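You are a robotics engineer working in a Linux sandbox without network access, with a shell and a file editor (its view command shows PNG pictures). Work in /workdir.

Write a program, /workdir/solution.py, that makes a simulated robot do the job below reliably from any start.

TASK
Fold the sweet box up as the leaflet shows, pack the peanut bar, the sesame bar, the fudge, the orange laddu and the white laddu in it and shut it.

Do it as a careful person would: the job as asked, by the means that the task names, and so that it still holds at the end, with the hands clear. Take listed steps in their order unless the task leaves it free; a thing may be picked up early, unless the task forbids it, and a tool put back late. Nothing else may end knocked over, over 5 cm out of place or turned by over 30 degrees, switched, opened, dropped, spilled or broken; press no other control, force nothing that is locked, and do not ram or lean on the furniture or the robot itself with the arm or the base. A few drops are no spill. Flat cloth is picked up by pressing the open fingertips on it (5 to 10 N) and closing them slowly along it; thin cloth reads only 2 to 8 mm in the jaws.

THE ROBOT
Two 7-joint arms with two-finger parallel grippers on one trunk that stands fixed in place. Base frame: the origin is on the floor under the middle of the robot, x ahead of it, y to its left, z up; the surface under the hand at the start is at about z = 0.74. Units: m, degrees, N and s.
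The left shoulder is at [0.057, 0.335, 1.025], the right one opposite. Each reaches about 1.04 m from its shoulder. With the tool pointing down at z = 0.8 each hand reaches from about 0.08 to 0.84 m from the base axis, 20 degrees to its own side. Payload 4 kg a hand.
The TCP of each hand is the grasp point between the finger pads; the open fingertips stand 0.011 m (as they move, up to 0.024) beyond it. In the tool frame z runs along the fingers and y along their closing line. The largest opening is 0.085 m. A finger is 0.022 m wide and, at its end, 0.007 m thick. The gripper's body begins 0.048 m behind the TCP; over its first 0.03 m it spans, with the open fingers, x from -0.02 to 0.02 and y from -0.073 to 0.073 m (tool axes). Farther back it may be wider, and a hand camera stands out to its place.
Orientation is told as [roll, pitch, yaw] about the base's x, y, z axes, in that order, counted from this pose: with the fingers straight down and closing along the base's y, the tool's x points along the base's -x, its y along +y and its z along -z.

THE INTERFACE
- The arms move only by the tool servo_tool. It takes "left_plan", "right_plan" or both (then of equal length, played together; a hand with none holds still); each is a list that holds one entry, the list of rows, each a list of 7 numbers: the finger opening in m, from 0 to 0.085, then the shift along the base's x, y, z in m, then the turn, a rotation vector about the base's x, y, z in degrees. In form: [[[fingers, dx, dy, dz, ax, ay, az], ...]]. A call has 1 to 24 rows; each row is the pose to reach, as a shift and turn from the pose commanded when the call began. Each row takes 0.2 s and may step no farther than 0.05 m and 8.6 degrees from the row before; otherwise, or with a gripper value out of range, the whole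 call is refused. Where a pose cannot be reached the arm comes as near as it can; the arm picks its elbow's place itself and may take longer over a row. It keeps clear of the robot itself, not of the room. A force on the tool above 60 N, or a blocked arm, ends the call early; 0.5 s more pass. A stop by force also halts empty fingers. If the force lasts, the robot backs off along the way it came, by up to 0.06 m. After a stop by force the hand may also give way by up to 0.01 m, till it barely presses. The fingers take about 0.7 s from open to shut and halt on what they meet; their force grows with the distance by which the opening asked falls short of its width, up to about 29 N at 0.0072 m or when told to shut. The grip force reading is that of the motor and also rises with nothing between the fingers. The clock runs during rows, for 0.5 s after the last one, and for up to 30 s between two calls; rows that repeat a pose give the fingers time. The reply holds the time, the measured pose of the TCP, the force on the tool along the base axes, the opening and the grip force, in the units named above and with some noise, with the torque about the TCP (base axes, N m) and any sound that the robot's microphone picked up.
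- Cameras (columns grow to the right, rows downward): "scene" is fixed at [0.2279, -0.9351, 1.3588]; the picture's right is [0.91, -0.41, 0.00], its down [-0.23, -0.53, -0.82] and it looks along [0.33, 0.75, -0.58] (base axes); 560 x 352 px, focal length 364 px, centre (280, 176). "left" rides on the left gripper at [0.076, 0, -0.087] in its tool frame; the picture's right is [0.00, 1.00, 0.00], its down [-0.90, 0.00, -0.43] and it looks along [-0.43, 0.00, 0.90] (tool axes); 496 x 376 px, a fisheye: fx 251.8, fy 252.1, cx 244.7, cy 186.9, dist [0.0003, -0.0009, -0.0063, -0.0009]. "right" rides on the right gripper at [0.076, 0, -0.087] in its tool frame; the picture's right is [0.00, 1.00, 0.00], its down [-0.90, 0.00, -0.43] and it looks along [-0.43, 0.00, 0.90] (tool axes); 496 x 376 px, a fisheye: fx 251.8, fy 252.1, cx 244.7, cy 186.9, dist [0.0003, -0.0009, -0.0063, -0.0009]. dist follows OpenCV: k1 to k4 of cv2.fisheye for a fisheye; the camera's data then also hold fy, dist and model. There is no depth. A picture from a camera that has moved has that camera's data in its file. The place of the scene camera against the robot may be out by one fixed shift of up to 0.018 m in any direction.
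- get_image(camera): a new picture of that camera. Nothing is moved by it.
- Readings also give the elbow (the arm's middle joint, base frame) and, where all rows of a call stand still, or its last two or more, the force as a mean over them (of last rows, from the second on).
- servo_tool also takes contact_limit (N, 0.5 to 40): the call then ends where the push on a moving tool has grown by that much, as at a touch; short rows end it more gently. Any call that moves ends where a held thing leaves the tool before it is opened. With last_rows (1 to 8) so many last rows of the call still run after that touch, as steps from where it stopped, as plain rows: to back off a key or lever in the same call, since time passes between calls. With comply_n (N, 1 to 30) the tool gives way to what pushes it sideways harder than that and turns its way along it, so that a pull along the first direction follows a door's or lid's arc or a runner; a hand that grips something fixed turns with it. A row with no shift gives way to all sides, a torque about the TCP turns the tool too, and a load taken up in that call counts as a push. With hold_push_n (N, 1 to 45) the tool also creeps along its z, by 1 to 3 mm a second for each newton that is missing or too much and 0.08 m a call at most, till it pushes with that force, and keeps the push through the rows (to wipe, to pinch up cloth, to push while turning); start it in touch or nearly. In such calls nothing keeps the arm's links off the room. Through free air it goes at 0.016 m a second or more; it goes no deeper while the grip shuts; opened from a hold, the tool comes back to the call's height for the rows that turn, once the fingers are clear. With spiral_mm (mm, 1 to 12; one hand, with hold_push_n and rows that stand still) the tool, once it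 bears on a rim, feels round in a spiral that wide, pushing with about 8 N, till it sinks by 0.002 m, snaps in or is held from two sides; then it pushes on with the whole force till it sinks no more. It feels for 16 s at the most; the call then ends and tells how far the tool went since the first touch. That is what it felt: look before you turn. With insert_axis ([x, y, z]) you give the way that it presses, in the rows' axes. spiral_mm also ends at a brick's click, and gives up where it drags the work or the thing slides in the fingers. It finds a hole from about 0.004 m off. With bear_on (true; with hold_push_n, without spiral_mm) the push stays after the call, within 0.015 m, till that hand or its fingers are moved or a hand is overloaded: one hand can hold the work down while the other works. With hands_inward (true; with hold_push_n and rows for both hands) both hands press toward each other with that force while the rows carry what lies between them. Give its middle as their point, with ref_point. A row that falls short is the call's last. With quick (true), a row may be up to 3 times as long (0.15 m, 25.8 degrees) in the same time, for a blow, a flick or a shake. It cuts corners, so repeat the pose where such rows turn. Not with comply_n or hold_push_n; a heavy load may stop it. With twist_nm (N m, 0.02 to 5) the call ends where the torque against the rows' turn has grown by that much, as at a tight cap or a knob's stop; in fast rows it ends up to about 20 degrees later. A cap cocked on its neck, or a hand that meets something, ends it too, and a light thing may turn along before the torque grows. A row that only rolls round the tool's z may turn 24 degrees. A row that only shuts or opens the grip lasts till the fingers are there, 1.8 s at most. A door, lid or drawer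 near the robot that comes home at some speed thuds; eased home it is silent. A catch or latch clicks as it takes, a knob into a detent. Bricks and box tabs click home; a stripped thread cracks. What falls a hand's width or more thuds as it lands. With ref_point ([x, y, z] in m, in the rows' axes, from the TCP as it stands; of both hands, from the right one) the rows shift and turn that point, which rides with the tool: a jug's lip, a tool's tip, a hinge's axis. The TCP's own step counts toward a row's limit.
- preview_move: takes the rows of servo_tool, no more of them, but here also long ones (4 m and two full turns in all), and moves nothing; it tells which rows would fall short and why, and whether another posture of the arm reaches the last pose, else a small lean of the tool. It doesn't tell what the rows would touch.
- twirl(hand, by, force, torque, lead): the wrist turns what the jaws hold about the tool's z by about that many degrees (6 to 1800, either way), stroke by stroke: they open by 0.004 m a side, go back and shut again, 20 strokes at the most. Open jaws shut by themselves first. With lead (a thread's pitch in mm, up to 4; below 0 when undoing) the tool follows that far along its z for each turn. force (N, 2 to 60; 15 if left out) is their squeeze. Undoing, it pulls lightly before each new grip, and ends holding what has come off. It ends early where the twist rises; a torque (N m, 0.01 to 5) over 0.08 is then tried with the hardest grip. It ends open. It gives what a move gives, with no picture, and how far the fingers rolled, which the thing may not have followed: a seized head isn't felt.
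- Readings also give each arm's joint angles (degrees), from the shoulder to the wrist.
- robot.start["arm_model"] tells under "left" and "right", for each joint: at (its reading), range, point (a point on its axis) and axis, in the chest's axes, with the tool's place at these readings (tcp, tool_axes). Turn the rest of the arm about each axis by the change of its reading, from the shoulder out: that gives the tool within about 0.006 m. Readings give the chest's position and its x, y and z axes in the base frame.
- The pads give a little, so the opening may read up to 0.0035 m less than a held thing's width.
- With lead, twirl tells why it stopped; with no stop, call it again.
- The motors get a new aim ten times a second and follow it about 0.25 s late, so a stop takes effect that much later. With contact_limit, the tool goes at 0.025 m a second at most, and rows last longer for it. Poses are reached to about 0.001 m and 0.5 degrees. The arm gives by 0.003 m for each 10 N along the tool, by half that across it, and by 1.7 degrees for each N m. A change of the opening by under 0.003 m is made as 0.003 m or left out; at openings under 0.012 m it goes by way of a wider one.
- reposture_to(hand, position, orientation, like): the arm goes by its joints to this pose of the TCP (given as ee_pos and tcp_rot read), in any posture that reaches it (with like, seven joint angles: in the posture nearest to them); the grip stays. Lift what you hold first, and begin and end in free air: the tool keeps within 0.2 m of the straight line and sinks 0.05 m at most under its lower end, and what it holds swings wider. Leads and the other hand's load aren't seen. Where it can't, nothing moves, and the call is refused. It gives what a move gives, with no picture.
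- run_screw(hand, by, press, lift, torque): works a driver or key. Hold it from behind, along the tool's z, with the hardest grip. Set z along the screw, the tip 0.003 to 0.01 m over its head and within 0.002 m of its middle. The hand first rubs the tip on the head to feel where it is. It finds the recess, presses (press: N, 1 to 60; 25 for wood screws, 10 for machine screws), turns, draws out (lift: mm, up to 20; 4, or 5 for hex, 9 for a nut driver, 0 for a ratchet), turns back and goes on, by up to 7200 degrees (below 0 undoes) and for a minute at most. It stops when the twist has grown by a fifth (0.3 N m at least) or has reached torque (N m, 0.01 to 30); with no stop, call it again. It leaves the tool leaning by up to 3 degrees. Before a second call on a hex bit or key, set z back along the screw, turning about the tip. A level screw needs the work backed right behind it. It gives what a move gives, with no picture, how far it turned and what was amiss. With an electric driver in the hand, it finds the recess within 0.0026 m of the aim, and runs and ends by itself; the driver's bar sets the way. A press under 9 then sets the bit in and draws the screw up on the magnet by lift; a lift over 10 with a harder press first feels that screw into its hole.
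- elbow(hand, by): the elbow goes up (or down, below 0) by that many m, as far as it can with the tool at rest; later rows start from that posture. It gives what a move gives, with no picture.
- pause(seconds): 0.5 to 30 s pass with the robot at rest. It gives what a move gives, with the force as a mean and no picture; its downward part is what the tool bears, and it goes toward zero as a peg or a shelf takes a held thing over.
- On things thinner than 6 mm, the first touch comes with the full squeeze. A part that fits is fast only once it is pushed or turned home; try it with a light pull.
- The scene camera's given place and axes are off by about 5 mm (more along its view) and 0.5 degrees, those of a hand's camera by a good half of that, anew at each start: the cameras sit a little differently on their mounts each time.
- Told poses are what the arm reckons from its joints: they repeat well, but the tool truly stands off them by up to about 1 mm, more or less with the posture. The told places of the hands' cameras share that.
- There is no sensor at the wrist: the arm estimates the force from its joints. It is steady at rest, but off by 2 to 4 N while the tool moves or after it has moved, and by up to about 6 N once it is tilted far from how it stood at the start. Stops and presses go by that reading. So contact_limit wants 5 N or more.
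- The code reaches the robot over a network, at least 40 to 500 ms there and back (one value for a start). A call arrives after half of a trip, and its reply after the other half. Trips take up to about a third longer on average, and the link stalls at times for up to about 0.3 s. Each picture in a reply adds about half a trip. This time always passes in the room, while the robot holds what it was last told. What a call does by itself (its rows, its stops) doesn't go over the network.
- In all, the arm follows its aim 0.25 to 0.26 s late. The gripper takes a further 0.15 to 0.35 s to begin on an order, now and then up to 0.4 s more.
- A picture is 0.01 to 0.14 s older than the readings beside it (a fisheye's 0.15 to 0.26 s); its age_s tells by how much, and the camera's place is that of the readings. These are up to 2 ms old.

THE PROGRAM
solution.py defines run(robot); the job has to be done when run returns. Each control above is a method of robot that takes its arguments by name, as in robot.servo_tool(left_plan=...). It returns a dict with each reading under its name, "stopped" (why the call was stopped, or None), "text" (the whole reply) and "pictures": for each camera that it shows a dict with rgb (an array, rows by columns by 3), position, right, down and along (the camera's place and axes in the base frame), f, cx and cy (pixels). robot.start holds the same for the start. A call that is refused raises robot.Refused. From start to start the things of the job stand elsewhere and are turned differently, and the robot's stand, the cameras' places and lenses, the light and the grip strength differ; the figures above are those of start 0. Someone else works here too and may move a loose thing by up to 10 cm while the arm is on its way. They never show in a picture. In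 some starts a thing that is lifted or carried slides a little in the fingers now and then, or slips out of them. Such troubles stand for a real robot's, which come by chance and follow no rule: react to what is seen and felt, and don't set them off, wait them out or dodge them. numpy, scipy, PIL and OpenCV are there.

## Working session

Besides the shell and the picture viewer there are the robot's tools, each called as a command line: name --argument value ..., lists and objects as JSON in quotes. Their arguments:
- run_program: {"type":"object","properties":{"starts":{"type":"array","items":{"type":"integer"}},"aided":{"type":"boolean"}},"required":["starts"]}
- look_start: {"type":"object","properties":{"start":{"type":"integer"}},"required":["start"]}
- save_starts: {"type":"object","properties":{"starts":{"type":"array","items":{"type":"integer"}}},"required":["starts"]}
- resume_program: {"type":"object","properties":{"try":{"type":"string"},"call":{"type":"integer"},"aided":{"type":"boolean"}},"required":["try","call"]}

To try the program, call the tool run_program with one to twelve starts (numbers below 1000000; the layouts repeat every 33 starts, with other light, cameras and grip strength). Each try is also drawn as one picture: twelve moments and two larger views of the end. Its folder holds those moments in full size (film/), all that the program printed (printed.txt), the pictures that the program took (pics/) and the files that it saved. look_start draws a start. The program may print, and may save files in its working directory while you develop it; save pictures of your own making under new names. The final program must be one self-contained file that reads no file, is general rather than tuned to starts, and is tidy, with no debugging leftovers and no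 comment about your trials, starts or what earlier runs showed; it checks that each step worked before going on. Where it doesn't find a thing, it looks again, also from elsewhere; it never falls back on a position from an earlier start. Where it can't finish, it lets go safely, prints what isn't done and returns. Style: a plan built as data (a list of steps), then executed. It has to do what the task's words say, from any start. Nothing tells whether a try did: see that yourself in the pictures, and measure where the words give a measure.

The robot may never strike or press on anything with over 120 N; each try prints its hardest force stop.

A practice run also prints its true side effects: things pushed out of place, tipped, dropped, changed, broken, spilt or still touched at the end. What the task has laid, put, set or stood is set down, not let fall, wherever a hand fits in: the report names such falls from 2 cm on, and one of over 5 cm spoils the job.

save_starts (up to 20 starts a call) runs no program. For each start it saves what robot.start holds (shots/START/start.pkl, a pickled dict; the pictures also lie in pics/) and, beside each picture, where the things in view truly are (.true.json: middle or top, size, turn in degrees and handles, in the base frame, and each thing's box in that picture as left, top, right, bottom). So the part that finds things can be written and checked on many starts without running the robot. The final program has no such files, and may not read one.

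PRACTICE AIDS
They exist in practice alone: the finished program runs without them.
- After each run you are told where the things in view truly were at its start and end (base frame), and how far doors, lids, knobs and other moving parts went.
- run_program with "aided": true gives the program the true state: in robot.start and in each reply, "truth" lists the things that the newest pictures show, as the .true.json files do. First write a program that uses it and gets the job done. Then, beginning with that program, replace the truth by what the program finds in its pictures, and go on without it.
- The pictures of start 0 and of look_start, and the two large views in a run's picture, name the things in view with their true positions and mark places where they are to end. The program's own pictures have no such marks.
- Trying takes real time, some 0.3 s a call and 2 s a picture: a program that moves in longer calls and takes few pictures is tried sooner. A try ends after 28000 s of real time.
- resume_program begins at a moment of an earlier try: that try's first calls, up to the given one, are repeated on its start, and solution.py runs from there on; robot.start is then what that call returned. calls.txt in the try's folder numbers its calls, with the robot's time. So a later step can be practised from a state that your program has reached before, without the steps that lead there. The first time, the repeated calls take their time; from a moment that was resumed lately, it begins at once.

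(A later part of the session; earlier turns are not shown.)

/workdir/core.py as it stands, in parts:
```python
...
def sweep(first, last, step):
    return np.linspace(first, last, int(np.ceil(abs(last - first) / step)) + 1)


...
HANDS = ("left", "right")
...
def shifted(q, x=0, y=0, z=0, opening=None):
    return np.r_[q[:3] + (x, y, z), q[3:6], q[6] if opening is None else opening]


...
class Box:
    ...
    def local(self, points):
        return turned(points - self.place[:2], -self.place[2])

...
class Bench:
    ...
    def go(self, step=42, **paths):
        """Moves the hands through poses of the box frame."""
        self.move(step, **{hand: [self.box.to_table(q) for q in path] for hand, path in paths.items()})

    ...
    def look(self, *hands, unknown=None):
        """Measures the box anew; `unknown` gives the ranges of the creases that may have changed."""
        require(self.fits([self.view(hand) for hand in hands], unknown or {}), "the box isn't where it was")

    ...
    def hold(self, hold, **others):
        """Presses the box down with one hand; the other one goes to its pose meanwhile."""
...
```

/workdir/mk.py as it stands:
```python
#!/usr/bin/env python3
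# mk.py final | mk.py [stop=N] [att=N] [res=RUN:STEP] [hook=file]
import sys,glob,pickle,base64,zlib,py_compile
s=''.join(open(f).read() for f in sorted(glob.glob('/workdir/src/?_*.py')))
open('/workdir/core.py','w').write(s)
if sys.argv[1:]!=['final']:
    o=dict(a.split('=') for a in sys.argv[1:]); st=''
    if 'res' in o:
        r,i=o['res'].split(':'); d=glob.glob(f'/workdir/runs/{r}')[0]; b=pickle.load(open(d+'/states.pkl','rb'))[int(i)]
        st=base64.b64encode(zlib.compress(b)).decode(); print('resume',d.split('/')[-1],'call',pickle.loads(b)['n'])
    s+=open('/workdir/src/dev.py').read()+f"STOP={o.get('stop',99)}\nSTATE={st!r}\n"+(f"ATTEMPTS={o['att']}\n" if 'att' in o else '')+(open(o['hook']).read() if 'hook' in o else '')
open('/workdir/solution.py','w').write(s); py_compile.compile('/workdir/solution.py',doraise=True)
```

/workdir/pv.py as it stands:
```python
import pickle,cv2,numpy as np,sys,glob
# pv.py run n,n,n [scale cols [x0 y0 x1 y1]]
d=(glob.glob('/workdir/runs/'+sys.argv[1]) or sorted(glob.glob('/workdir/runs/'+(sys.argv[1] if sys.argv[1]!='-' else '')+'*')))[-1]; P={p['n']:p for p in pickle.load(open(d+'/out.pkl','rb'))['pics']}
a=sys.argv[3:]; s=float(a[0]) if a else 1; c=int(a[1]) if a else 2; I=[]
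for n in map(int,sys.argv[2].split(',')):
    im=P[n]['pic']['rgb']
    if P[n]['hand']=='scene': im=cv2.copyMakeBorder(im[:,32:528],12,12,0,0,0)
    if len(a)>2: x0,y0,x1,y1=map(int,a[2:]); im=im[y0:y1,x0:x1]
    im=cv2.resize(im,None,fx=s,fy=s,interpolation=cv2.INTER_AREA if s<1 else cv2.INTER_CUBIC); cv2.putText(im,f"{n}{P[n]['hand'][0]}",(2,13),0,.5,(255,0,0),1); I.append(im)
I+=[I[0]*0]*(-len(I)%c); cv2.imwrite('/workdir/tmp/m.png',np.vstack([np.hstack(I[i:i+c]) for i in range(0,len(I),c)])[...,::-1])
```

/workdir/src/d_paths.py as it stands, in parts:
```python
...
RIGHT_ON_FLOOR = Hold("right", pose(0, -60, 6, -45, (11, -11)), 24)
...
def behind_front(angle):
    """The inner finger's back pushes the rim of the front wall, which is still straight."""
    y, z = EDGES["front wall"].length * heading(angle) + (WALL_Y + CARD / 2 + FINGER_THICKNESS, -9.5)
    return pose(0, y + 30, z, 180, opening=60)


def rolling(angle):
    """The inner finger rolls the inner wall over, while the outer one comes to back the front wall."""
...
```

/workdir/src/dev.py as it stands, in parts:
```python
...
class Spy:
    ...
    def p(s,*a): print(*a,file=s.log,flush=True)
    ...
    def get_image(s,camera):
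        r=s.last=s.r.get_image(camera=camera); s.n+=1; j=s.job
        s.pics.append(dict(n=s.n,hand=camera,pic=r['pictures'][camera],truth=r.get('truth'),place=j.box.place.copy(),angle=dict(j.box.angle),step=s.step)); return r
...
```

run_program --starts '[0,2,7,25,28]' --aided true

```text
start 0: the program ran to its end; ended at 169 s after 120 calls; force stops 1, the hardest at 70 N; side effects: none; picture: runs/060_start0/film.png
truly, at the start (base frame, m): sweet box middle [0.576, -0.261, 0.741], turned -168.0 degrees; peanut bar middle [0.748, 0.195, 0.75], turned -121.0 degrees; sweet box inside top [0.576, -0.262, 0.743], turned -168.0 degrees; sesame bar middle [0.549, 0.277, 0.75], turned 161.0 degrees; fudge middle [0.521, 0.137, 0.751], turned 123.0 degrees; orange laddu middle [0.523, 0.026, 0.756], turned -5.0 degrees; white laddu middle [0.687, 0.113, 0.756], turned 163.0 degrees; sweet box front wall middle [0.551, -0.141, 0.741], turned to -0.0 degrees (shut 90.0, open 0.0); sweet box right front ear middle [0.437, -0.165, 0.741], turned to -0.0 degrees (shut 90.0, open 0.0); sweet box wall top middle [0.545, -0.113, 0.741], turned to -0.0 degrees (shut 90.0, open 0.0); sweet box right side middle [0.461, -0.285, 0.741], turned to 0.0 degrees (shut 90.0, open 0.0); sweet box inner wall middle [0.539, -0.085, 0.741], turned to 0.0 degrees (shut 90.0, open 0.0); sweet box left front ear middle [0.666, -0.117, 0.741], turned to -0.0 degrees (shut 90.0, open 0.0); sweet box left side middle [0.691, -0.237, 0.741], turned to 0.0 degrees (shut 90.0, open 0.0); sweet box back wall middle [0.601, -0.38, 0.741], turned to -0.0 degrees (shut 90.0, open 0.0); sweet box right back ear middle [0.486, -0.404, 0.741], turned to 0.0 degrees (shut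 90.0, open 0.0)
truly, at the end (base frame, m): sweet box middle [0.483, -0.23, 0.742], turned -180.0 degrees; peanut bar middle [0.748, 0.195, 0.75], turned -121.0 degrees; sweet box inside top [0.483, -0.232, 0.743], turned -180.0 degrees; sesame bar middle [0.549, 0.277, 0.75], turned 161.0 degrees; fudge middle [0.521, 0.137, 0.751], turned 123.0 degrees; orange laddu middle [0.523, 0.026, 0.756], turned -5.0 degrees; white laddu middle [0.687, 0.113, 0.756], turned 163.0 degrees; sweet box right side middle [0.383, -0.23, 0.766], turned to 72.3 degrees (shut 90.0, open 0.0); sweet box right back ear middle [0.367, -0.346, 0.761], turned to -36.7 degrees (shut 90.0, open 0.0); sweet box right front ear middle [0.409, -0.125, 0.774], turned to 66.9 degrees (shut 90.0, open 0.0); sweet box inner wall middle [0.482, -0.05, 0.742], turned to 0.9 degrees (shut 90.0, open 0.0); sweet box wall top middle [0.482, -0.079, 0.742], turned to 0.3 degrees (shut 90.0, open 0.0); sweet box front wall middle [0.482, -0.108, 0.742], turned to 0.1 degrees (shut 90.0, open 0.0); sweet box left front ear middle [0.55, -0.127, 0.771], turned to 69.6 degrees (shut 90.0, open 0.0); sweet box back wall middle [0.483, -0.352, 0.742], turned to -0.0 degrees (shut 90.0, open 0.0); sweet box left side middle [0.578, -0.23, 0.767], turned to 82.1 degrees (shut 90.0, open 0.0)
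truly, parts that move: sweet box front wall turns from 90 (shut) to 0 (open) degrees: -0 at the start, -0 to 0.6 on the way, 0.1 at the end; sweet box right front ear turns from 90 (shut) to 0 (open) degrees: -0 at the start, -78.9 to 134 on the way, 66.9 at the end; sweet box wall top turns from 90 (shut) to 0 (open) degrees: -0 at the start, -0 to 0.3 on the way, 0.3 at the end; sweet box right side turns from 90 (shut) to 0 (open) degrees: 0 at the start, 0 to 161.6 on the way, 72.3 at the end; sweet box inner wall turns from 90 (shut) to 0 (open) degrees: 0 at the start, 0 to 0.9 on the way, 0.9 at the end; sweet box left front ear turns from 90 (shut) to 0 (open) degrees: -0 at the start, -77.8 to 133.4 on the way, 69.6 at the end; sweet box left side turns from 90 (shut) to 0 (open) degrees: 0 at the start, 0 to 161.1 on the way, 82.1 at the end; sweet box back wall turns from 90 (shut) to 0 (open) degrees: -0 at the start, -0 to 0.1 on the way, -0 at the end

start 2: the program ran to its end; ended at 432 s after 220 calls; force stops 0; side effects: none; picture: runs/060_start2/film.png
truly, at the start (base frame, m): sweet box middle [0.699, 0.042, 0.741], turned 146.0 degrees; peanut bar middle [0.701, 0.398, 0.75], turned 28.0 degrees; sweet box inside top [0.698, 0.04, 0.743], turned 146.0 degrees; sesame bar middle [0.572, 0.317, 0.75], turned 32.0 degrees; fudge middle [0.706, 0.286, 0.751], turned 118.0 degrees; orange laddu middle [0.493, -0.027, 0.756], turned 18.0 degrees; white laddu middle [0.469, 0.102, 0.756], turned 9.0 degrees; sweet box lid middle [0.565, -0.157, 0.741], turned to 0.0 degrees (shut 90.0, open 0.0); sweet box right lid wing middle [0.475, -0.1, 0.741], turned to 0.0 degrees (shut 90.0, open 0.0); sweet box lid flap middle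 [0.502, -0.25, 0.741], turned to 0.0 degrees (shut 90.0, open 0.0); sweet box back wall middle [0.631, -0.06, 0.741], turned to -0.0 degrees (shut 90.0, open 0.0); sweet box right back ear middle [0.534, 0.006, 0.741], turned to 0.0 degrees (shut 90.0, open 0.0); sweet box left lid wing middle [0.652, -0.219, 0.741], turned to 0.0 degrees (shut 90.0, open 0.0); sweet box left back ear middle [0.728, -0.125, 0.741], turned to 0.0 degrees (shut 90.0, open 0.0); sweet box right front ear middle [0.671, 0.209, 0.741], turned to -0.0 degrees (shut 90.0, open 0.0); sweet box right side middle [0.602, 0.107, 0.741], turned to 0.0 degrees (shut 90.0, open 0.0)
truly, at the end (base frame, m): sweet box middle [0.499, -0.107, 0.742], turned -180.0 degrees; peanut bar middle [0.701, 0.398, 0.75], turned 28.0 degrees; sweet box inside top [0.499, -0.109, 0.743], turned -180.0 degrees; sesame bar middle [0.572, 0.317, 0.75], turned 32.0 degrees; fudge middle [0.706, 0.286, 0.751], turned 118.0 degrees; orange laddu middle [0.508, 0.165, 0.756], turned 28.0 degrees; white laddu middle [0.469, 0.102, 0.756], turned 9.0 degrees; sweet box back wall middle [0.5, -0.229, 0.741], turned to -0.0 degrees (shut 90.0, open 0.0); sweet box right back ear middle [0.436, -0.2, 0.768], turned to 90.0 degrees (shut 90.0, open 0.0); sweet box left back ear middle [0.563, -0.2, 0.768], turned to 89.6 degrees (shut 90.0, open 0.0); sweet box lid middle [0.5, -0.346, 0.741], turned to 0.0 degrees (shut 90.0, open 0.0); sweet box right lid wing middle [0.393, -0.35, 0.742], turned to 1.4 degrees (shut 90.0, open 0.0); sweet box left lid wing middle [0.607, -0.349, 0.742], turned to 1.0 degrees (shut 90.0, open 0.0); sweet box right side middle [0.407, -0.107, 0.767], turned to 88.7 degrees (shut 90.0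, open 0.0); sweet box left side middle [0.591, -0.107, 0.767], turned to 88.6 degrees (shut 90.0, open 0.0); sweet box lid flap middle [0.5, -0.459, 0.742], turned to 0.2 degrees (shut 90.0, open 0.0)
truly, parts that move: sweet box lid turns from 90 (shut) to 0 (open) degrees: 0 at the start, 0 to 0.1 on the way, 0 at the end; sweet box right lid wing turns from 90 (shut) to 0 (open) degrees: 0 at the start, 0 to 1.4 on the way, 1.4 at the end; sweet box lid flap turns from 90 (shut) to 0 (open) degrees: 0 at the start, 0 to 0.2 on the way, 0.2 at the end; sweet box back wall turns from 90 (shut) to 0 (open) degrees: -0 at the start, -2.1 to 0.1 on the way, -0 at the end; sweet box right back ear turns from 90 (shut) to 0 (open) degrees: 0 at the start, -78.9 to 172 on the way, 90 at the end; sweet box left lid wing turns from 90 (shut) to 0 (open) degrees: 0 at the start, 0 to 1 on the way, 1 at the end; sweet box left back ear turns from 90 (shut) to 0 (open) degrees: 0 at the start, -77.3 to 172 on the way, 89.6 at the end; sweet box right front ear turns from 90 (shut) to 0 (open) degrees: -0 at the start, -78.9 to 133.5 on the way, 89.6 at the end

start 7: the program ran to its end; ended at 651 s after 352 calls; force stops 0; side effects: white laddu was let fall 3 cm into its place; picture: runs/060_start7/film.png
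truly, at the start (base frame, m): sweet box middle [0.617, -0.252, 0.741], turned 170.0 degrees; peanut bar middle [0.711, 0.009, 0.75], turned 177.0 degrees; sweet box inside top [0.617, -0.253, 0.743], turned 170.0 degrees; sesame bar middle [0.574, 0.138, 0.75], turned 110.0 degrees; fudge middle [0.498, 0.004, 0.751], turned 4.0 degrees; orange laddu middle [0.581, 0.048, 0.756], turned 95.0 degrees; white laddu middle [0.461, 0.141, 0.756], turned -33.0 degrees; sweet box right side middle [0.502, -0.231, 0.741], turned to 0.0 degrees (shut 90.0, open 0.0); sweet box right front ear middle [0.524, -0.11, 0.741], turned to -0.0 degrees (shut 90.0, open 0.0); sweet box right back ear middle [0.48, -0.351, 0.741], turned to 0.0 degrees (shut 90.0, open 0.0); sweet box front wall middle [0.639, -0.131, 0.741], turned to -0.0 degrees (shut 90.0, open 0.0); sweet box wall top middle [0.644, -0.103, 0.741], turned to -0.0 degrees (shut 90.0, open 0.0); sweet box back wall middle [0.595, -0.372, 0.741], turned to -0.0 degrees (shut 90.0, open 0.0); sweet box inner wall middle [0.649, -0.075, 0.741], turned to 0.0 degrees (shut 90.0, open 0.0); sweet box left side middle [0.732, -0.273, 0.741], turned to 0.0 degrees (shut 90.0, open 0.0); sweet box right lid wing middle [0.469, -0.472, 0.741], turned to 0.0 degrees (shut 90.0, open 0.0)
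truly, at the end (base frame, m): sweet box inside top [0.518, -0.102, 0.743], turned 180.0 degrees; sweet box wall top middle [0.518, -0.007, 0.793], turned to 82.7 degrees (shut 90.0, open 0.0); sweet box front wall middle [0.518, -0.003, 0.767], turned to 89.5 degrees (shut 90.0, open 0.0); sweet box inner wall middle [0.518, -0.011, 0.768], turned to 96.4 degrees (shut 90.0, open 0.0); sweet box lid flap middle [0.518, -0.015, 0.768], turned to 86.5 degrees (shut 90.0, open 0.0); sweet box back wall middle [0.518, -0.198, 0.767], turned to 87.6 degrees (shut 90.0, open 0.0); sweet box lid middle [0.518, -0.107, 0.791], turned to 93.3 degrees (shut 90.0, open 0.0); sweet box right side middle [0.426, -0.1, 0.767], turned to 89.4 degrees (shut 90.0, open 0.0); sweet box left lid wing middle [0.605, -0.104, 0.771], turned to 90.8 degrees (shut 90.0, open 0.0); sweet box left side middle [0.61, -0.1, 0.767], turned to 89.4 degrees (shut 90.0, open 0.0)
truly, parts that move: sweet box right side turns from 90 (shut) to 0 (open) degrees: 0 at the start, 0 to 161.3 on the way, 89.4 at the end; sweet box right front ear turns from 90 (shut) to 0 (open) degrees: -0 at the start, -77.7 to 132.2 on the way, 89.6 at the end; sweet box right back ear turns from 90 (shut) to 0 (open) degrees: 0 at the start, -77.6 to 172 on the way, 89.7 at the end; sweet box front wall turns from 90 (shut) to 0 (open) degrees: -0 at the start, -5.9 to 91.8 on the way, 89.5 at the end; sweet box wall top turns from 90 (shut) to 0 (open) degrees: -0 at the start, -0 to 97.7 on the way, 82.7 at the end; sweet box back wall turns from 90 (shut) to 0 (open) degrees: -0 at the start, -1.9 to 90.5 on the way, 87.6 at the end; sweet box inner wall turns from 90 (shut) to 0 (open) degrees: 0 at the start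, 0 to 109.3 on the way, 96.4 at the end; sweet box left side turns from 90 (shut) to 0 (open) degrees: 0 at the start, 0 to 161.2 on the way, 89.4 at the end

start 25: the program ran to its end; ended at 233 s after 146 calls; force stops 0; side effects: none; picture: runs/060_start25/film.png
truly, at the start (base frame, m): sweet box middle [0.649, -0.227, 0.741], turned -180.0 degrees; peanut bar middle [0.791, 0.273, 0.75], turned 2.0 degrees; sweet box inside top [0.649, -0.228, 0.743], turned -180.0 degrees; sesame bar middle [0.796, 0.085, 0.75], turned 179.0 degrees; fudge middle [0.968, 0.068, 0.751], turned -98.0 degrees; orange laddu middle [0.728, 0.105, 0.756], turned -65.0 degrees; white laddu middle [0.714, 0.24, 0.756], turned 57.0 degrees; sweet box right front ear middle [0.531, -0.105, 0.741], turned to -0.0 degrees (shut 90.0, open 0.0); sweet box right side middle [0.532, -0.227, 0.741], turned to 0.0 degrees (shut 90.0, open 0.0); sweet box front wall middle [0.648, -0.104, 0.741], turned to -0.0 degrees (shut 90.0, open 0.0); sweet box wall top middle [0.648, -0.075, 0.741], turned to -0.0 degrees (shut 90.0, open 0.0); sweet box inner wall middle [0.648, -0.047, 0.741], turned to 0.0 degrees (shut 90.0, open 0.0); sweet box right back ear middle [0.533, -0.349, 0.741], turned to 0.0 degrees (shut 90.0, open 0.0)
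truly, at the end (base frame, m): sweet box middle [0.586, -0.201, 0.742], turned -180.0 degrees; peanut bar middle [0.791, 0.273, 0.75], turned 2.0 degrees; sweet box inside top [0.586, -0.203, 0.743], turned -180.0 degrees; sesame bar middle [0.796, 0.085, 0.75], turned 179.0 degrees; fudge middle [0.968, 0.068, 0.751], turned -98.0 degrees; orange laddu middle [0.728, 0.105, 0.756], turned -65.0 degrees; white laddu middle [0.714, 0.24, 0.756], turned 57.0 degrees; sweet box inner wall middle [0.586, -0.078, 0.808], turned to 42.8 degrees (shut 90.0, open 0.0); sweet box wall top middle [0.586, -0.068, 0.782], turned to 24.8 degrees (shut 90.0, open 0.0); sweet box front wall middle [0.586, -0.087, 0.76], turned to 46.6 degrees (shut 90.0, open 0.0); sweet box left front ear middle [0.654, -0.102, 0.771], turned to 78.4 degrees (shut 90.0, open 0.0); sweet box back wall middle [0.586, -0.324, 0.741], turned to -0.0 degrees (shut 90.0, open 0.0); sweet box right front ear middle [0.52, -0.103, 0.77], turned to 80.5 degrees (shut 90.0, open 0.0); sweet box left back ear middle [0.695, -0.32, 0.765], turned to -27.5 degrees (shut 90.0, open 0.0); sweet box left side middle [0.682, -0.201, 0.767], turned to 80.7 degrees (shut 90.0, open 0.0); sweet box right back ear middle [0.474, -0.317, 0.765], turned to -38.7 degrees (shut 90.0, open 0.0)
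truly, parts that move: sweet box right front ear turns from 90 (shut) to 0 (open) degrees: -0 at the start, -78.9 to 133.2 on the way, 80.5 at the end; sweet box right side turns from 90 (shut) to 0 (open) degrees: 0 at the start, 0 to 161.6 on the way, 85.3 at the end; sweet box front wall turns from 90 (shut) to 0 (open) degrees: -0 at the start, -5.2 to 91.6 on the way, 46.6 at the end; sweet box wall top turns from 90 (shut) to 0 (open) degrees: -0 at the start, -0 to 48.2 on the way, 24.8 at the end; sweet box inner wall turns from 90 (shut) to 0 (open) degrees: 0 at the start, 0 to 75.4 on the way, 42.8 at the end; sweet box right back ear turns from 90 (shut) to 0 (open) degrees: 0 at the start, -78.9 to 0 on the way, -38.7 at the end; sweet box lid turns from 90 (shut) to 0 (open) degrees: 0 at the start, 0 to 0 on the way, 0 at the end; sweet box back wall turns from 90 (shut) to 0 (open) degrees: -0 at the start, -2.1 to 0.1 on the way, -0 at the end

start 28: the program ran to its end; ended at 215 s after 127 calls; force stops 0; side effects: none; picture: runs/060_start28/film.png
truly, at the start (base frame, m): sweet box middle [0.578, -0.043, 0.741], turned -175.0 degrees; peanut bar middle [0.718, 0.148, 0.75], turned 42.0 degrees; sweet box inside top [0.578, -0.045, 0.743], turned -175.0 degrees; sesame bar middle [0.894, 0.159, 0.75], turned -14.0 degrees; fudge middle [0.773, 0.291, 0.751], turned 177.0 degrees; orange laddu middle [0.611, 0.351, 0.756], turned -93.0 degrees; white laddu middle [0.564, 0.218, 0.756], turned 1.0 degrees; sweet box right side middle [0.462, -0.054, 0.741], turned to 0.0 degrees (shut 90.0, open 0.0); sweet box right back ear middle [0.473, -0.176, 0.741], turned to 0.0 degrees (shut 90.0, open 0.0); sweet box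 back wall middle [0.59, -0.165, 0.741], turned to -0.0 degrees (shut 90.0, open 0.0); sweet box right front ear middle [0.45, 0.068, 0.741], turned to -0.0 degrees (shut 90.0, open 0.0); sweet box right lid wing middle [0.495, -0.295, 0.741], turned to 0.0 degrees (shut 90.0, open 0.0); sweet box lid middle [0.601, -0.281, 0.741], turned to 0.0 degrees (shut 90.0, open 0.0); sweet box front wall middle [0.567, 0.078, 0.741], turned to -0.0 degrees (shut 90.0, open 0.0); sweet box wall top middle [0.564, 0.107, 0.741], turned to -0.0 degrees (shut 90.0, open 0.0); sweet box left side middle [0.695, -0.032, 0.741], turned to 0.0 degrees (shut 90.0, open 0.0)
truly, at the end (base frame, m): sweet box middle [0.531, -0.289, 0.742], turned -180.0 degrees; sweet box inside top [0.531, -0.291, 0.743], turned -180.0 degrees; sesame bar middle [0.894, 0.159, 0.75], turned -14.0 degrees; orange laddu middle [0.611, 0.351, 0.756], turned -93.0 degrees; white laddu middle [0.564, 0.218, 0.756], turned 1.0 degrees; sweet box inner wall middle [0.53, -0.138, 0.791], turned to 46.0 degrees (shut 90.0, open 0.0); sweet box wall top middle [0.53, -0.143, 0.764], turned to 14.3 degrees (shut 90.0, open 0.0); sweet box front wall middle [0.53, -0.169, 0.752], turned to 23.2 degrees (shut 90.0, open 0.0); sweet box left front ear middle [0.598, -0.185, 0.77], turned to 67.7 degrees (shut 90.0, open 0.0); sweet box right front ear middle [0.462, -0.185, 0.77], turned to 67.5 degrees (shut 90.0, open 0.0); sweet box left side middle [0.626, -0.289, 0.767], turned to 82.2 degrees (shut 90.0, open 0.0); sweet box right side middle [0.436, -0.29, 0.767], turned to 82.4 degrees (shut 90.0, open 0.0); sweet box right back ear middle [0.419, -0.406, 0.764], turned to -38.2 degrees (shut 90.0, open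 0.0); sweet box back wall middle [0.532, -0.412, 0.741], turned to -0.0 degrees (shut 90.0, open 0.0); sweet box left back ear middle [0.64, -0.407, 0.765], turned to -27.3 degrees (shut 90.0, open 0.0); sweet box right lid wing middle [0.425, -0.533, 0.742], turned to 0.1 degrees (shut 90.0, open 0.0)
truly, parts that move: sweet box right side turns from 90 (shut) to 0 (open) degrees: 0 at the start, 0 to 161.4 on the way, 82.4 at the end; sweet box right back ear turns from 90 (shut) to 0 (open) degrees: 0 at the start, -78.9 to 0.1 on the way, -38.2 at the end; sweet box back wall turns from 90 (shut) to 0 (open) degrees: -0 at the start, -2.2 to 0.1 on the way, -0 at the end; sweet box right front ear turns from 90 (shut) to 0 (open) degrees: -0 at the start, -78.9 to 133.2 on the way, 67.5 at the end; sweet box right lid wing turns from 90 (shut) to 0 (open) degrees: 0 at the start, 0 to 0.1 on the way, 0.1 at the end; sweet box lid turns from 90 (shut) to 0 (open) degrees: 0 at the start, 0 to 0 on the way, 0 at the end; sweet box front wall turns from 90 (shut) to 0 (open) degrees: -0 at the start, -6.5 to 90.8 on the way, 23.2 at the end; sweet box wall top turns from 90 (shut) to 0 (open) degrees: -0 at the start, -0 to 31.3 on the way, 14.3 at the end
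```

```bash
cd /workdir && ./lg 5 -q | cut -c1-170
```

```text
03/10:26
## 060_start0
[4]!J 34 right [  82.   59.   45.  138.  -20.    2. -129.]
[5]!J 48 left [ 72.  48.  12. 104.  60. -12. -35.]
[8]!J 95 right [-17.  34. -22. 137. -71.   8. -21.]
[8]!! 97 stopped in row 6 (right hand): the held thing left the tool; the commanded pose is now the measured one
[8]!! 98 stopped in row 1 (right hand): the held thing left the tool; the commanded pose is now the measured one
[8]!! 100 stopped in row 4 (right hand): the force on the tool passed its limit at 70 N (the readings are from after the stop); the commanded pose is now the measured one
[8]XX 100 fold the front wall up: a move was stopped: stopped in row 4 (right hand): the force on the tool passed its limit at 70 N (the readings are from after the stop)
[8]!J 115 right [-12.  20. -12. 145. -99.  16.  11.]
[8]!J 118 right [ -25.   26.  -31.  145. -136.   10.   47.]
[8]!! 118 right hand out of reach, approached as far as the arm can: row 1 (row 1: joint 4 at its end (1 is at the shoulder); short by 0.007 m and 0.0 degrees)
[8]XX 118 fold the front wall up: a move was stopped: out of reach
[8]!J 120 right [ -69.   28.  -80.  142. -139.  -14.   50.]
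[8]XX FAILED
## 060_start2
[0]!! reposture [-28.0, 34.4, -65.3, 84.6, 31.2, 81.1, 141.9] None
[4]!G 53 gap 8
[4]XX 55 fold the near side up: the box isn't where it was
[5]!J 89 left [ 53.  47.  -8. 106.  20.  -6.  16.]
[5]!J 91 left [ 34.  52. -30.  98.  23.  10.  20.]
[5]!J 92 left [ 36.  50. -28.  99.  23.   8.  19.]
[8]!J 138 right [ -7.  34. -19. 132. -64.   9. -36.]
[9]!G 152 gap 7
[13]!J 189 left [ 45.  57. -11.  81.  23.   6. -11.]
[13]!J 190 left [ 45.  58. -10.  81.  23.   5. -11.]
[13]!J 191 left [ 46.  58. -10.  82.  23.   3. -12.]
[13]!J 192 left [ 46.  58. -10.  82.  23.   2. -12.]
[13]!J 195 right [-74.  61. -42. 133. -51.   3.  16.]
[13]XX 198 crease the near wing: the box isn't where it was
[13]!J 200 left [ 43.  47. -12.  90.  22.   5. -11.]
[13]!J 215 left [ 46.  56. -10.  79.  11.   8.   1.]
[13]!J 216 left [ 46.  58. -10.  79.  11.   6.   1.]
[13]!J 217 left [ 46.  59. -10.  79.  11.   6.   1.]
[13]!J 218 left [ 46.  59. -10.  78.  11.   6.   1.]
[13]XX 218 crease the near wing: the box isn't held down
[13]!J 220 left [ 44.  48. -12.  87.  11.   8.   1.]
[13]XX FAILED
## 060_start25
[0]!J 3 right [-26.  54. -33.  67.  29.  66. 173.]
[4]!G 35 gap 7
[5]!J 48 left [ 40.  52. -18.  96.  21.   2.  26.]
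[9]XX 116 roll the inner wall in: the inner wall didn't reach its slots
[9]!G 140 gap 7
[9]XX 144 roll the inner wall in: the inner wall didn't reach its slots
[9]XX FAILED
## 060_start28
[0]!! reposture [-27.9, 34.3, -65.1, 84.6, 31.0, 81.2, 141.5] None
[5]!J 48 left [ 50.  48.  -9. 105.  18.  -6.  20.]
[5]!J 51 left [ 34.  51. -28.  98.  22.   9.  23.]
[9]!G 109 gap 7
[9]XX 113 roll the inner wall in: the inner wall didn't reach its slots
[9]XX 125 roll the inner wall in: the front wall isn't between the fingers
[9]XX FAILED
## 060_start7
[4]!G 52 gap 8
[5]!J 65 left [ 50.  48. -11. 105.  -3.  -6.  42.]
[5]!J 67 left [ 36.  51. -24.  97.  -1.   9.  44.]
[5]!J 68 left [ 37.  50. -23.  98.  -1.   7.  44.]
[8]!J 111 right [ -9.  36. -19. 129. -56.  10. -41.]
[8]!J 114 right [ -7.  35. -19. 129. -59.   9. -39.]
[9]!G 128 gap 8
[13]!J 164 left [46. 59. -9. 76. -1.  9. 13.]
[13]!J 165 left [46. 60. -9. 76. -1.  7. 13.]
[13]!J 166 left [45. 60. -9. 77. -0.  5. 13.]
[13]!J 167 left [ 45.  60. -10.  77.  -0.   5.  13.]
[13]!J 170 right [-71.  60. -39. 130. -51.   7.  14.]
[14]!J 184 left [ 55.  59. -13.  78.  11.   9.  26.]
[14]!J 191 left [ 45.  59. -10.  77.   4.   9.   8.]
[14]!J 192 left [ 45.  60. -10.  77.   5.   6.   8.]
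[14]!J 193 left [ 45.  60. -10.  78.   5.   5.   8.]
[14]!J 194 left [ 45.  60. -10.  78.   5.   5.   8.]
[15]!J 210 left [ 32.  64. -34.  81.  16.  10.  35.]
[15]!J 218 left [ 44.  59. -11.  76.   6.   9.   8.]
[15]!J 219 left [ 44.  60. -11.  77.   6.   7.   8.]
[15]!J 220 left [ 44.  60. -11.  78.   6.   5.   8.]
[15]!J 221 left [ 44.  60. -11.  78.   6.   5.   8.]
[21]XX 313 pack the white laddu: the white laddu isn't between the fingers
[22]!! 344 stopped in row 4 (right hand): the held thing left the tool; the commanded pose is now the measured one
[22]!G 348 gap -4
[22]!G 349 gap 2
[22]!J 350 right [ 16.  21.  12. 131. -22.   4.  15.]
[22]== DONE t 650
```

```bash
cd /workdir && grep ' l \[' runs/060_start0/joints.txt | sed 's/ r \[.*//; s/, /,/g' | sed -n '7,32p'; grep ' r \[' runs/060_start0/joints.txt | sed 's/ l \[[^r]*//; s/, /,/g' | sed -n '3,52p'; python3 -c "
import pickle,numpy as np; s=pickle.load(open('shots/0/start.pkl','rb')); m=s['arm_model']['left']; print({k:v for k,v in m.items()})" | cut -c1-1500
```

```text
19 lay_straight l [28,64,-48,53,46,62,-11] [563,-202,90,124,-9,13]
22 lay_straight l [28,69,-46,57,50,54,-14] [563,-201,13,124,-9,13]
23 lay_straight l [28,70,-45,57,50,53,-14] [564,-202,6,124,-9,13]
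24 lay_straight l [23,62,-47,80,54,43,-14] [477,-166,6,111,-6,15]
25 lay_straight l [34,65,-49,48,44,81,-1] [481,-169,90,112,0,0]
28 hold l [8,70,-58,86,55,27,15] [484,-188,18,90,0,35]
29 hold l [9,70,-57,86,56,26,15] [484,-189,9,90,0,35]
30 hold l [8,70,-56,87,56,24,14] [484,-189,9,90,-1,36]
31 hold l [9,70,-56,87,56,24,14] [484,-189,9,90,-1,36]
44 prise l [28,55,-48,88,57,27,-9] [397,-269,90,91,-6,32]
47 prise l [30,59,-43,89,60,20,-11] [397,-268,30,92,-5,32]
48 prise l [72,48,12,104,60,-12,-35] [327,-264,21,86,-12,33]
50 prise l [33,56,-42,96,69,18,-24] [333,-264,30,89,-2,32]
51 prise l [35,55,-38,97,71,15,-28] [332,-263,30,89,-3,32]
52 prise l [25,57,-54,89,62,30,-10] [388,-264,91,89,-5,32]
55 hold l [7,71,-61,87,61,29,10] [482,-185,18,90,0,35]
56 hold l [8,72,-59,88,61,27,10] [482,-186,9,90,0,36]
57 hold l [7,71,-59,88,62,25,10] [482,-186,9,90,-1,36]
58 hold l [7,71,-59,88,62,25,10] [482,-186,9,90,-1,36]
71 hold l [22,48,-46,91,35,42,-52] [386,-144,90,154,0,17]
72 hold l [31,43,-38,92,27,46,-75] [350,-129,91,178,0,10]
78 turn_ear l [33,49,-34,95,32,37,-79] [348,-127,27,178,0,10]
79 turn_ear l [31,56,-36,78,31,48,-70] [426,-157,27,178,0,10]
80 turn_ear l [24,46,-40,88,28,49,-68] [410,-101,91,178,0,10]
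83 hold l [22,59,-37,60,33,52,-54] [616,-136,90,178,-10,15]
86 turn_ear l [23,63,-34,63,34,45,-55] [616,-136,27,178,-11,15]
9 calibrater [-16,48,-2,75,2,58,14] [616,-475,80,-180,0,0]
12 surveyr [-3,-6,-10,134,4,27,-11] [392,-300,218,-180,-25,0]
19 lay_straightr [-14,47,4,72,-4,62,-15] [622,-485,89,-213,0,0]
22 lay_straightr [-14,53,4,75,-4,52,-15] [623,-485,11,-213,0,0]
23 lay_straightr [-14,54,4,75,-4,51,-15] [623,-485,2,-213,0,0]
24 lay_straightr [-13,39,6,112,-8,28,-22] [467,-457,2,-227,-1,0]
25 lay_straightr [-11,31,8,104,-6,46,-23] [482,-459,90,-225,0,0]
28 holdr [27,22,18,132,-16,23,-86] [371,-265,72,-270,-4,0]
34 fold_up r [82,59,45,138,-20,2,-129] [369,-264,-8,-277,-24,29]
35 fold_up r [17,31,9,122,-10,27,-90] [410,-264,30,-270,0,0]
38 fold_up r [15,35,9,114,-10,32,-87] [453,-268,25,-268,1,0]
39 fold_up r [14,37,9,113,-10,31,-86] [459,-268,14,-268,1,0]
40 fold_up r [48,31,31,133,-3,13,-107] [403,-269,41,-269,-12,12]
41 fold_up r [54,24,38,131,0,22,-108] [402,-269,86,-269,-12,12]
44 priser [15,50,17,70,-14,70,-85] [606,-260,85,-267,8,0]
48 priser [18,43,18,86,-14,61,-85] [541,-263,85,-270,8,0]
49 prise r [17,50,16,89,-16,56,-84] [521,-263,12,-270,12,0]
50 priser [22,41,18,114,-31,21,-70] [510,-263,9,-270,-8,0]
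51 priser [20,41,20,93,-17,53,-84] [538,-263,72,-270,4,0]
52 priser [18,47,20,80,-17,60,-84] [594,-264,72,-270,4,0]
55 holdr [18,47,20,80,-17,60,-84] [594,-262,72,-270,4,0]
61 fold_up r [16,57,19,73,-18,65,-84] [590,-263,12,-270,11,0]
62 fold_up r [19,44,19,95,-19,45,-82] [556,-265,31,-270,0,0]
65 fold_up r [20,40,19,104,-20,37,-81] [520,-266,27,-271,-2,0]
66 fold_up r [20,41,18,106,-21,33,-80] [519,-266,12,-271,-3,0]
67 fold_up r [17,49,20,82,-18,61,-84] [563,-266,39,-271,8,0]
68 fold_up r [18,45,21,80,-17,66,-85] [563,-266,84,-271,8,0]
71 holdr [-17,41,-26,92,9,60,61] [502,-286,90,-108,10,-8]
72 holdr [-28,52,-41,98,25,52,112] [476,-294,14,-47,11,-11]
73 hold r [-28,53,-40,99,26,50,112] [478,-294,5,-47,10,-11]
74 hold r [-28,52,-40,99,26,49,112] [478,-294,5,-47,10,-11]
75 hold r [-28,53,-40,99,26,49,112] [478,-294,5,-47,10,-11]
91 priser [-10,24,-11,123,-24,34,-3] [412,-242,90,-204,-2,-17]
92 priser [-2,21,-2,134,-48,26,-47] [385,-220,85,-271,-7,-20]
95 prise r [-17,34,-22,137,-71,8,-21] [382,-219,25,-270,-8,-20]
96 priser [2,27,4,131,-49,30,-45] [384,-219,55,-272,-2,-20]
98 priser [3,27,5,130,-49,30,-46] [385,-220,55,-272,-2,-20]
99 priser [3,27,5,130,-49,30,-46] [386,-219,55,-272,-2,-20]
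100 priser [0,28,-1,133,-55,24,-40] [386,-209,48,-271,-5,-20]
102 let_gor [3,17,8,130,-39,37,-54] [381,-234,114,-271,-5,-20]
103 find_boxr [-18,4,1,137,-30,17,47] [410,-403,169,-180,-25,0]
106 lay_straightr [-5,32,21,104,-16,47,-11] [477,-476,90,-225,0,0]
109 lay_straightr [-8,40,17,108,-20,35,-7] [477,-477,11,-225,0,0]
110 lay_straightr [-9,42,16,108,-20,33,-7] [477,-477,2,-225,0,0]
111 lay_straightr [-5,42,17,108,-20,33,-10] [484,-460,2,-225,0,0]
112 lay_straightr [-3,32,21,104,-16,46,-13] [482,-459,90,-225,0,0]
115 priser [-12,20,-12,145,-99,16,11] [384,-221,84,-267,-18,-21]
118 prise r [-25,26,-31,145,-136,10,47] [384,-220,70,-267,-18,-20]
120 let_gor [-69,28,-80,142,-139,-14,50] [363,-245,133,93,-18,-20]
{'at': [-31.8, 50.58, -78.77, 79.23, 49.3, 88.32, 137.28], 'range': [[-175.0, 175.0], [-126.0, 126.0], [-175.0, 175.0], [2.0, 145.0], [-175.0, 175.0], [-117.0, 117.0], [-175.0, 175.0]], 'point': [[0.06, 0.33, -0.1284], [0.0572, 0.3346, 0.0], [0.1919, 0.4256, 0.1336], [0.3274, 0.5081, 0.272], [0.4776, 0.3635, 0.2707], [0.5552, 0.2914, 0.2677], [0.5551, 0.2913, 0.1002]], 'axis': [[0.0, 0.0, -1.0], [-0.5269, 0.8499, 0.0], [0.6566, 0.407, 0.635], [0.4267, 0.4937, -0.7577], [0.7336, -0.6789, -0.0292], [0.6792, 0.734, 0.0001], [0.0002, -0.0001, -1.0]], 'slides': [False, False, False, False, False, False, False], 'tcp': [0.5551, 0.2913, -0.0418], 'tool_axes': [[-1.0, 0.001, -0.0002], [0.001, 1.0, -0.0001], [0.0002, -0.0001, -1.0]]}
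```

```bash
cd /workdir && f(){ ./lg $1 $2 $2 $4| cut -c1-140 | grep -v '^!J\|^XX\|^!G\|^03/' | sed -n '/^==/,$p' | head -$3; }; f 060_start0 8 12; f 060_start25 9 10; f 060_start28 9 9; f 060_start2 9 9; f 060_start7 9 9; f 060_start2 13 14 -v
```

```text
== 8 fold the front wall up (call 90, t 126)
V94 209 0.87 at [ 476.8 -232. -1.9] err [-1. 0.8 -0.1]
95 prise:15 R-95,10,25 w2.9 g24
96 prise:19 L-61,191,83 R-93,10,55 w2.9 g24 *box-2,-1,0
97 prise:20 L-62,171,12 *box5,-11,1
!! 97 stopped in row 6 (right hand): the held thing left the tool; the commanded pose is now the measured one
!! 98 stopped in row 1 (right hand): the held thing left the tool; the commanded pose is now the measured one
100 prise:21 L-62,166,12 R-91,20,48 *ns71 *box3,-15,1
!! 100 stopped in row 4 (right hand): the force on the tool passed its limit at 70 N (the readings are from after the stop); the commanded p
V105 439 0.85 at [ 477.3 -245.7 -0.1] err [ 0.3 1. -0.1] ns=70 nfe=81/67 ffe=84/70
V108 264 0.77 at [ 477. -246.3 0. ] err [-0.2 0.5 0. ] nfe=81/67 fs=83/82 ffe=83/70
110 lay_straight:18 L-1,60,2 fl(-4 5 13) R0,-230,2 fr(-3 -1 16)
== 9 roll the inner wall in (call 102, t 152)
104 hold:6 L0,243,90 R0,-60,15 *fbe-27
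V109 165 0.74 at [ 586.1 -198. 0.2] err [ 0.5 1.4 -0.1] fbe=-36/-27
110 roll_in:7 L0,135,97 fl(-1 3 1) fr(-1 0 24) *fw85 *wt9 *iw5 *ns77 *nfe88 *ffe88
111 roll_in:8 L0,85,65 w61.6 g2 fl(0 0 7) fr(-1 0 24) *fw91 *wt35 *iw31 *nfe98 *ffe96
112 roll_in:9 L3,86,36 w32.4 g14 fl(-1 2 16) fr(-1 0 24) *iw46 *ns80
113 roll_in:10 L3,87,26 w35.2 g10 fl(-1 3 14) fr(-1 0 24) *fw89 *wt28 *iw74 *nfe92 *ffe92
114 roll_in:12 L2,89,25 w35.2 g10 fl(0 0 12) fr(-1 0 24) *wt31 *nfe89 *ffe89
115 roll_in:12 L2,90,25 w35.2 g9 fl(1 -1 8) fr(-1 0 24) *fw86
116 roll_in:12 L1,90,25 w35.2 g9 fl(0 0 5) fr(-1 0 24) *fs81
== 9 roll the inner wall in (call 100, t 164)
V106 144 0.73 at [ 530.5 -195.8 -0.2] err [ 0.3 1. -0.2] fs=80/79 fbe=-37/-25
107 roll_in:7 L-1,135,97 fl(-1 2 4) fr(2 1 22) *fw85 *wt12 *iw5 *ns77 *nfe88 *ffe88
108 roll_in:8 L0,85,64 w61.6 g2 fl(0 -2 8) fr(2 1 22) *fw91 *wt31 *iw37 *nfe96 *ffe95
109 roll_in:9 L1,85,33 w37.9 g8 fl(0 0 12) fr(2 1 22) *fw88 *iw58 *ns80 *nfe91 *ffe91
110 roll_in:10 L1,86,23 w40.8 g8 fl(1 -3 9) fr(2 1 22) *wt24 *iw79 *fbe-27
111 roll_in:12 L1,86,23 w40.8 g8 fl(3 -7 7) fr(2 1 22)
112 roll_in:12 L0,87,23 w40.0 g7 fl(2 -6 6) fr(2 1 22)
113 roll_in:12 L0,88,25 w39.1 g8 fl(2 -5 4) fr(2 1 22) *fw85
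== 9 roll the inner wall in (call 142, t 271)
144 hold:6 L-1,239,98 R0,-59,15 *fbe-28
145 hold:7 R1,-60,5 fr(-7 -3 32) *fw34 *fs79
V149 176 0.77 at [ 510. -194.6 0.7] err [0.4 3.6 0.2] fw=40/34 fbe=-36/-26
150 roll_in:7 L-1,135,97 fr(-2 0 26) *fw84 *wt10 *iw5 *ns78 *nfe88 *ffe88
151 roll_in:8 L0,85,64 w60.0 g1 fl(-1 1 4) fr(-2 0 26) *fw90 *wt32 *iw47 *nfe95 *ffe94
152 roll_in:9 L0,80,47 w28.0 g24 fl(-6 1 28) fr(-1 0 25) *wt16 *iw100 *ns81 *nfe91 *ffe91
153 roll_in:10 L1,83,38 w24.4 g29 fl(-7 3 34) fr(-1 0 25) *wt27 *iw108 *fs84
154 roll_in:12 L1,85,33 w19.2 g27 fl(-4 1 24) fr(-1 0 25) *wt38 *iw115 *ns86
== 9 roll the inner wall in (call 118, t 211)
120 hold:6 L1,243,89 R-1,-60,14 *fbe-29
V125 163 0.70 at [ 530.3 -195.8 0.2] err [0.1 1.4 0.2] fbe=-38/-28
126 roll_in:7 L0,134,96 fr(-1 0 24) *fw88 *wt6 *iw4 *ns76 *nfe89 *ffe89
127 roll_in:8 L1,85,65 w60.1 g3 fl(-1 0 7) fr(-1 0 24) *fw92 *wt54 *iw17 *ns81 *nfe103 *fs82 *ffe102
128 roll_in:9 L1,87,29 w20.0 g5 fl(1 1 9) fr(-1 0 24) *wt98 *iw56 *ns90 *nfe90 *fs90 *ffe90
129 roll_in:10 L1,87,14 w20.4 g28 fl(2 -3 5) fr(-1 0 24) *fw89 *wt88 *iw76
130 roll_in:12 L1,93,15 w9.2 g30 fl(4 -3 4) fr(-1 0 24) *wt71 *iw109
131 roll_in:17 L1,93,15 w9.2 g31 fl(-2 3 22) fr(-1 0 24)
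== 13 crease the near wing (call 188, t 370)
189 hold:6 L10,-181,19 R-98,-270,73
190 hold:7 L11,-183,9 fl(-4 6 18)
191 hold:15 L11,-182,10 fl(-1 1 19)
192 hold:15 L11,-182,10 fl(-1 2 22)
V194 201 0.70 at [ 500.5 -102.6 0.3] err [-0.1 -0. 0. ]
195 fold_up:12 R-101,-270,-7 *box-73,-26,26
196 fold_up:13 R-67,-270,21
V198 20 0.08 at [ 520.8 -100.4 -1.1] err [ 93.6 28.2 -27.3] nwi=75/1
V198 44 0.18 at [556.8 -93.4 -6.9] err [129.6 35.2 -33.1] nwi=-8/1
200 let_go:5 L-42,-164,88 R-88,-292,92
201 find_box:6 L-78,116,191 R-47,-177,169
V203 67 0.13 at [566.1 -98.2 -8.4] err [138.9 30.4 -34.7] fw=96/90 ns=9 nfe=96 nbe=15/90 fs=96/89 ffe=84/90 fbe=96/90
V203 66 0.14 at [ 572.5 -100.9 -9.7] err [145.2 27.7 -36. ] fw=96/90 ns=18 nbe=12/90 fs=96/89 ffe=84/90 fbe=96/90
```

```bash
cd /workdir && cat > h2.py <<'E'
def HOOK(job,spy):
    self=job
    def snap():
        spy.get_image('left')
        T={t['name'][10:]:t for t in spy.last['truth']}
        L=lambda p:np.r_[job.box.local(np.array(p[:2])*1000),p[2]*1000-740].round(0)[1:]
        spy.p(' T',*[f"{n[:5]} p{L(T[n]['pivot'])} c{L(T[n]['centre'])}" for n in ('front wall','inner wall') if n in T])
    first = max(self.box.angle["front wall"] - 14, 20)
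    self.hold(RIGHT_ON_FLOOR, left=shifted(behind_front(first), y=10, z=60))
    self.look(*HANDS)
    self.go(18, left=[behind_front(a) for a in sweep(first, 90, 10)]); snap()
    for A in ((15,30),(45,),(60,),(75,),(90,)):
        self.go(7, left=[rolling(a) for a in A]); snap()
E
./mk.py res=060_start25:9 stop=9 hook=h2.py
```

```text
resume 060_start25 call 102
```

resume_program --try "060_start25" --call 102 --aided true

```text
start 25: the program ran to its end; ended at 172 s after 19 calls; force stops 0; side effects: wj box is still touched; wj box inner is still touched; picture: runs/061_start25/film.png
truly, at the start (base frame, m): sweet box middle [0.649, -0.227, 0.741], turned -180.0 degrees; peanut bar middle [0.791, 0.273, 0.75], turned 2.0 degrees; sweet box inside top [0.649, -0.228, 0.743], turned -180.0 degrees; sesame bar middle [0.796, 0.085, 0.75], turned 179.0 degrees; fudge middle [0.968, 0.068, 0.751], turned -98.0 degrees; orange laddu middle [0.728, 0.105, 0.756], turned -65.0 degrees; white laddu middle [0.714, 0.24, 0.756], turned 57.0 degrees; sweet box right front ear middle [0.531, -0.105, 0.741], turned to -0.0 degrees (shut 90.0, open 0.0); sweet box right side middle [0.532, -0.227, 0.741], turned to 0.0 degrees (shut 90.0, open 0.0); sweet box front wall middle [0.648, -0.104, 0.741], turned to -0.0 degrees (shut 90.0, open 0.0); sweet box wall top middle [0.648, -0.075, 0.741], turned to -0.0 degrees (shut 90.0, open 0.0); sweet box inner wall middle [0.648, -0.047, 0.741], turned to 0.0 degrees (shut 90.0, open 0.0); sweet box right back ear middle [0.533, -0.349, 0.741], turned to 0.0 degrees (shut 90.0, open 0.0)
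truly, at the end (base frame, m): sweet box middle [0.585, -0.199, 0.741], turned -180.0 degrees; peanut bar middle [0.791, 0.273, 0.75], turned 2.0 degrees; sweet box inside top [0.585, -0.201, 0.743], turned -180.0 degrees; sesame bar middle [0.796, 0.085, 0.75], turned 179.0 degrees; fudge middle [0.968, 0.068, 0.751], turned -98.0 degrees; orange laddu middle [0.728, 0.105, 0.756], turned -65.0 degrees; white laddu middle [0.714, 0.24, 0.756], turned 57.0 degrees; sweet box inner wall middle [0.585, -0.132, 0.807], turned to 20.4 degrees (shut 90.0, open 0.0); sweet box wall top middle [0.585, -0.107, 0.795], turned to 44.0 degrees (shut 90.0, open 0.0); sweet box front wall middle [0.585, -0.104, 0.767], turned to 91.8 degrees (shut 90.0, open 0.0); sweet box back wall middle [0.586, -0.322, 0.741], turned to 0.0 degrees (shut 90.0, open 0.0); sweet box right front ear middle [0.518, -0.112, 0.772], turned to 100.4 degrees (shut 90.0, open 0.0); sweet box left front ear middle [0.653, -0.111, 0.772], turned to 99.7 degrees (shut 90.0, open 0.0); sweet box left side middle [0.681, -0.199, 0.767], turned to 80.2 degrees (shut 90.0, open 0.0); sweet box left back ear middle [0.694, -0.318, 0.764], turned to -27.3 degrees (shut 90.0, open 0.0); sweet box right side middle [0.489, -0.2, 0.767], turned to 79.7 degrees (shut 90.0, open 0.0)
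truly, parts that move: sweet box right front ear turns from 90 (shut) to 0 (open) degrees: -0 at the start, -78.9 to 133.2 on the way, 100.4 at the end; sweet box right side turns from 90 (shut) to 0 (open) degrees: 0 at the start, 0 to 161.6 on the way, 79.7 at the end; sweet box front wall turns from 90 (shut) to 0 (open) degrees: -0 at the start, -5.2 to 91.9 on the way, 91.8 at the end; sweet box wall top turns from 90 (shut) to 0 (open) degrees: -0 at the start, -0 to 44 on the way, 44 at the end; sweet box inner wall turns from 90 (shut) to 0 (open) degrees: 0 at the start, 0 to 20.9 on the way, 20.4 at the end; sweet box right back ear turns from 90 (shut) to 0 (open) degrees: 0 at the start, -78.9 to 0 on the way, -38.7 at the end; sweet box lid turns from 90 (shut) to 0 (open) degrees: 0 at the start, 0 to 0 on the way, -0 at the end; sweet box back wall turns from 90 (shut) to 0 (open) degrees: -0 at the start, -2.1 to 0.1 on the way, 0 at the end
```

```bash
cd /workdir && ./lg 1 | cut -c1-150; python3 pv.py - $(python3 -c "
import pickle,glob;print(','.join(str(p['n']) for p in pickle.load(open(sorted(glob.glob('runs/*'))[-1]+'/out.pkl','rb'))['pics'][-6:]))") 1 3 80 60 416 330
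```

```text
03/10:31
## 061_start25
== 9 roll the inner wall in (call 102, t 152)
103 hold:6 L-15,228,90 R-23,-44,90 fr(-3 1 -2) *fw33 *wt5 *ns83 *nfe75 *nbe-39 *fs79 *ffe69 *box0,0,0
104 hold:6 L0,243,90 R0,-60,15 fr(-3 1 0) *fbe-27
V109 168 0.74 at [ 585.5 -197.9 0.2] err [-0.1 1.5 -0.1] fw=36/32 ns=83/83 nfe=70 nbe=-38/-39 fs=80/80 ffe=70/70 fbe=-36/-27
110 HOOK:10 L-1,135,96 fl(-2 3 1) fr(-2 -1 25) *fw85 *wt9 *iw5 *ns77 *nfe88 *ffe88
T front p[95.  1.] c[97. 27.] inner p[99. 59.] c[95. 84.]
112 HOOK:12 L0,113,94 fl(-1 3 2) fr(-1 -1 25) *fw91 *wt15 *iw10 *nfe93 *ffe94
T front p[95.  1.] c[95. 27.] inner p[92. 59.] c[81. 82.]
114 HOOK:12 L-1,104,89 fl(-1 3 4) fr(-2 -1 25) *wt22 *iw14
T front p[95.  1.] c[95. 27.] inner p[91. 59.] c[76. 79.]
116 HOOK:12 L-1,96,83 fl(-1 2 6) fr(-2 -1 25) *wt31 *nfe98 *ffe100
T front p[95.  1.] c[94. 27.] inner p[90. 58.] c[71. 75.]
118 HOOK:12 L-1,90,74 fl(-1 2 6) fr(-2 -1 25) *wt35 *iw21
T front p[95.  1.] c[94. 27.] inner p[89. 58.] c[68. 71.]
120 HOOK:12 L0,86,65 w61.6 g2 fl(0 -1 6) fr(-2 -1 25) *wt44 *ns80 *nfe100
T front p[95.  1.] c[94. 27.] inner p[89. 57.] c[66. 67.]
```

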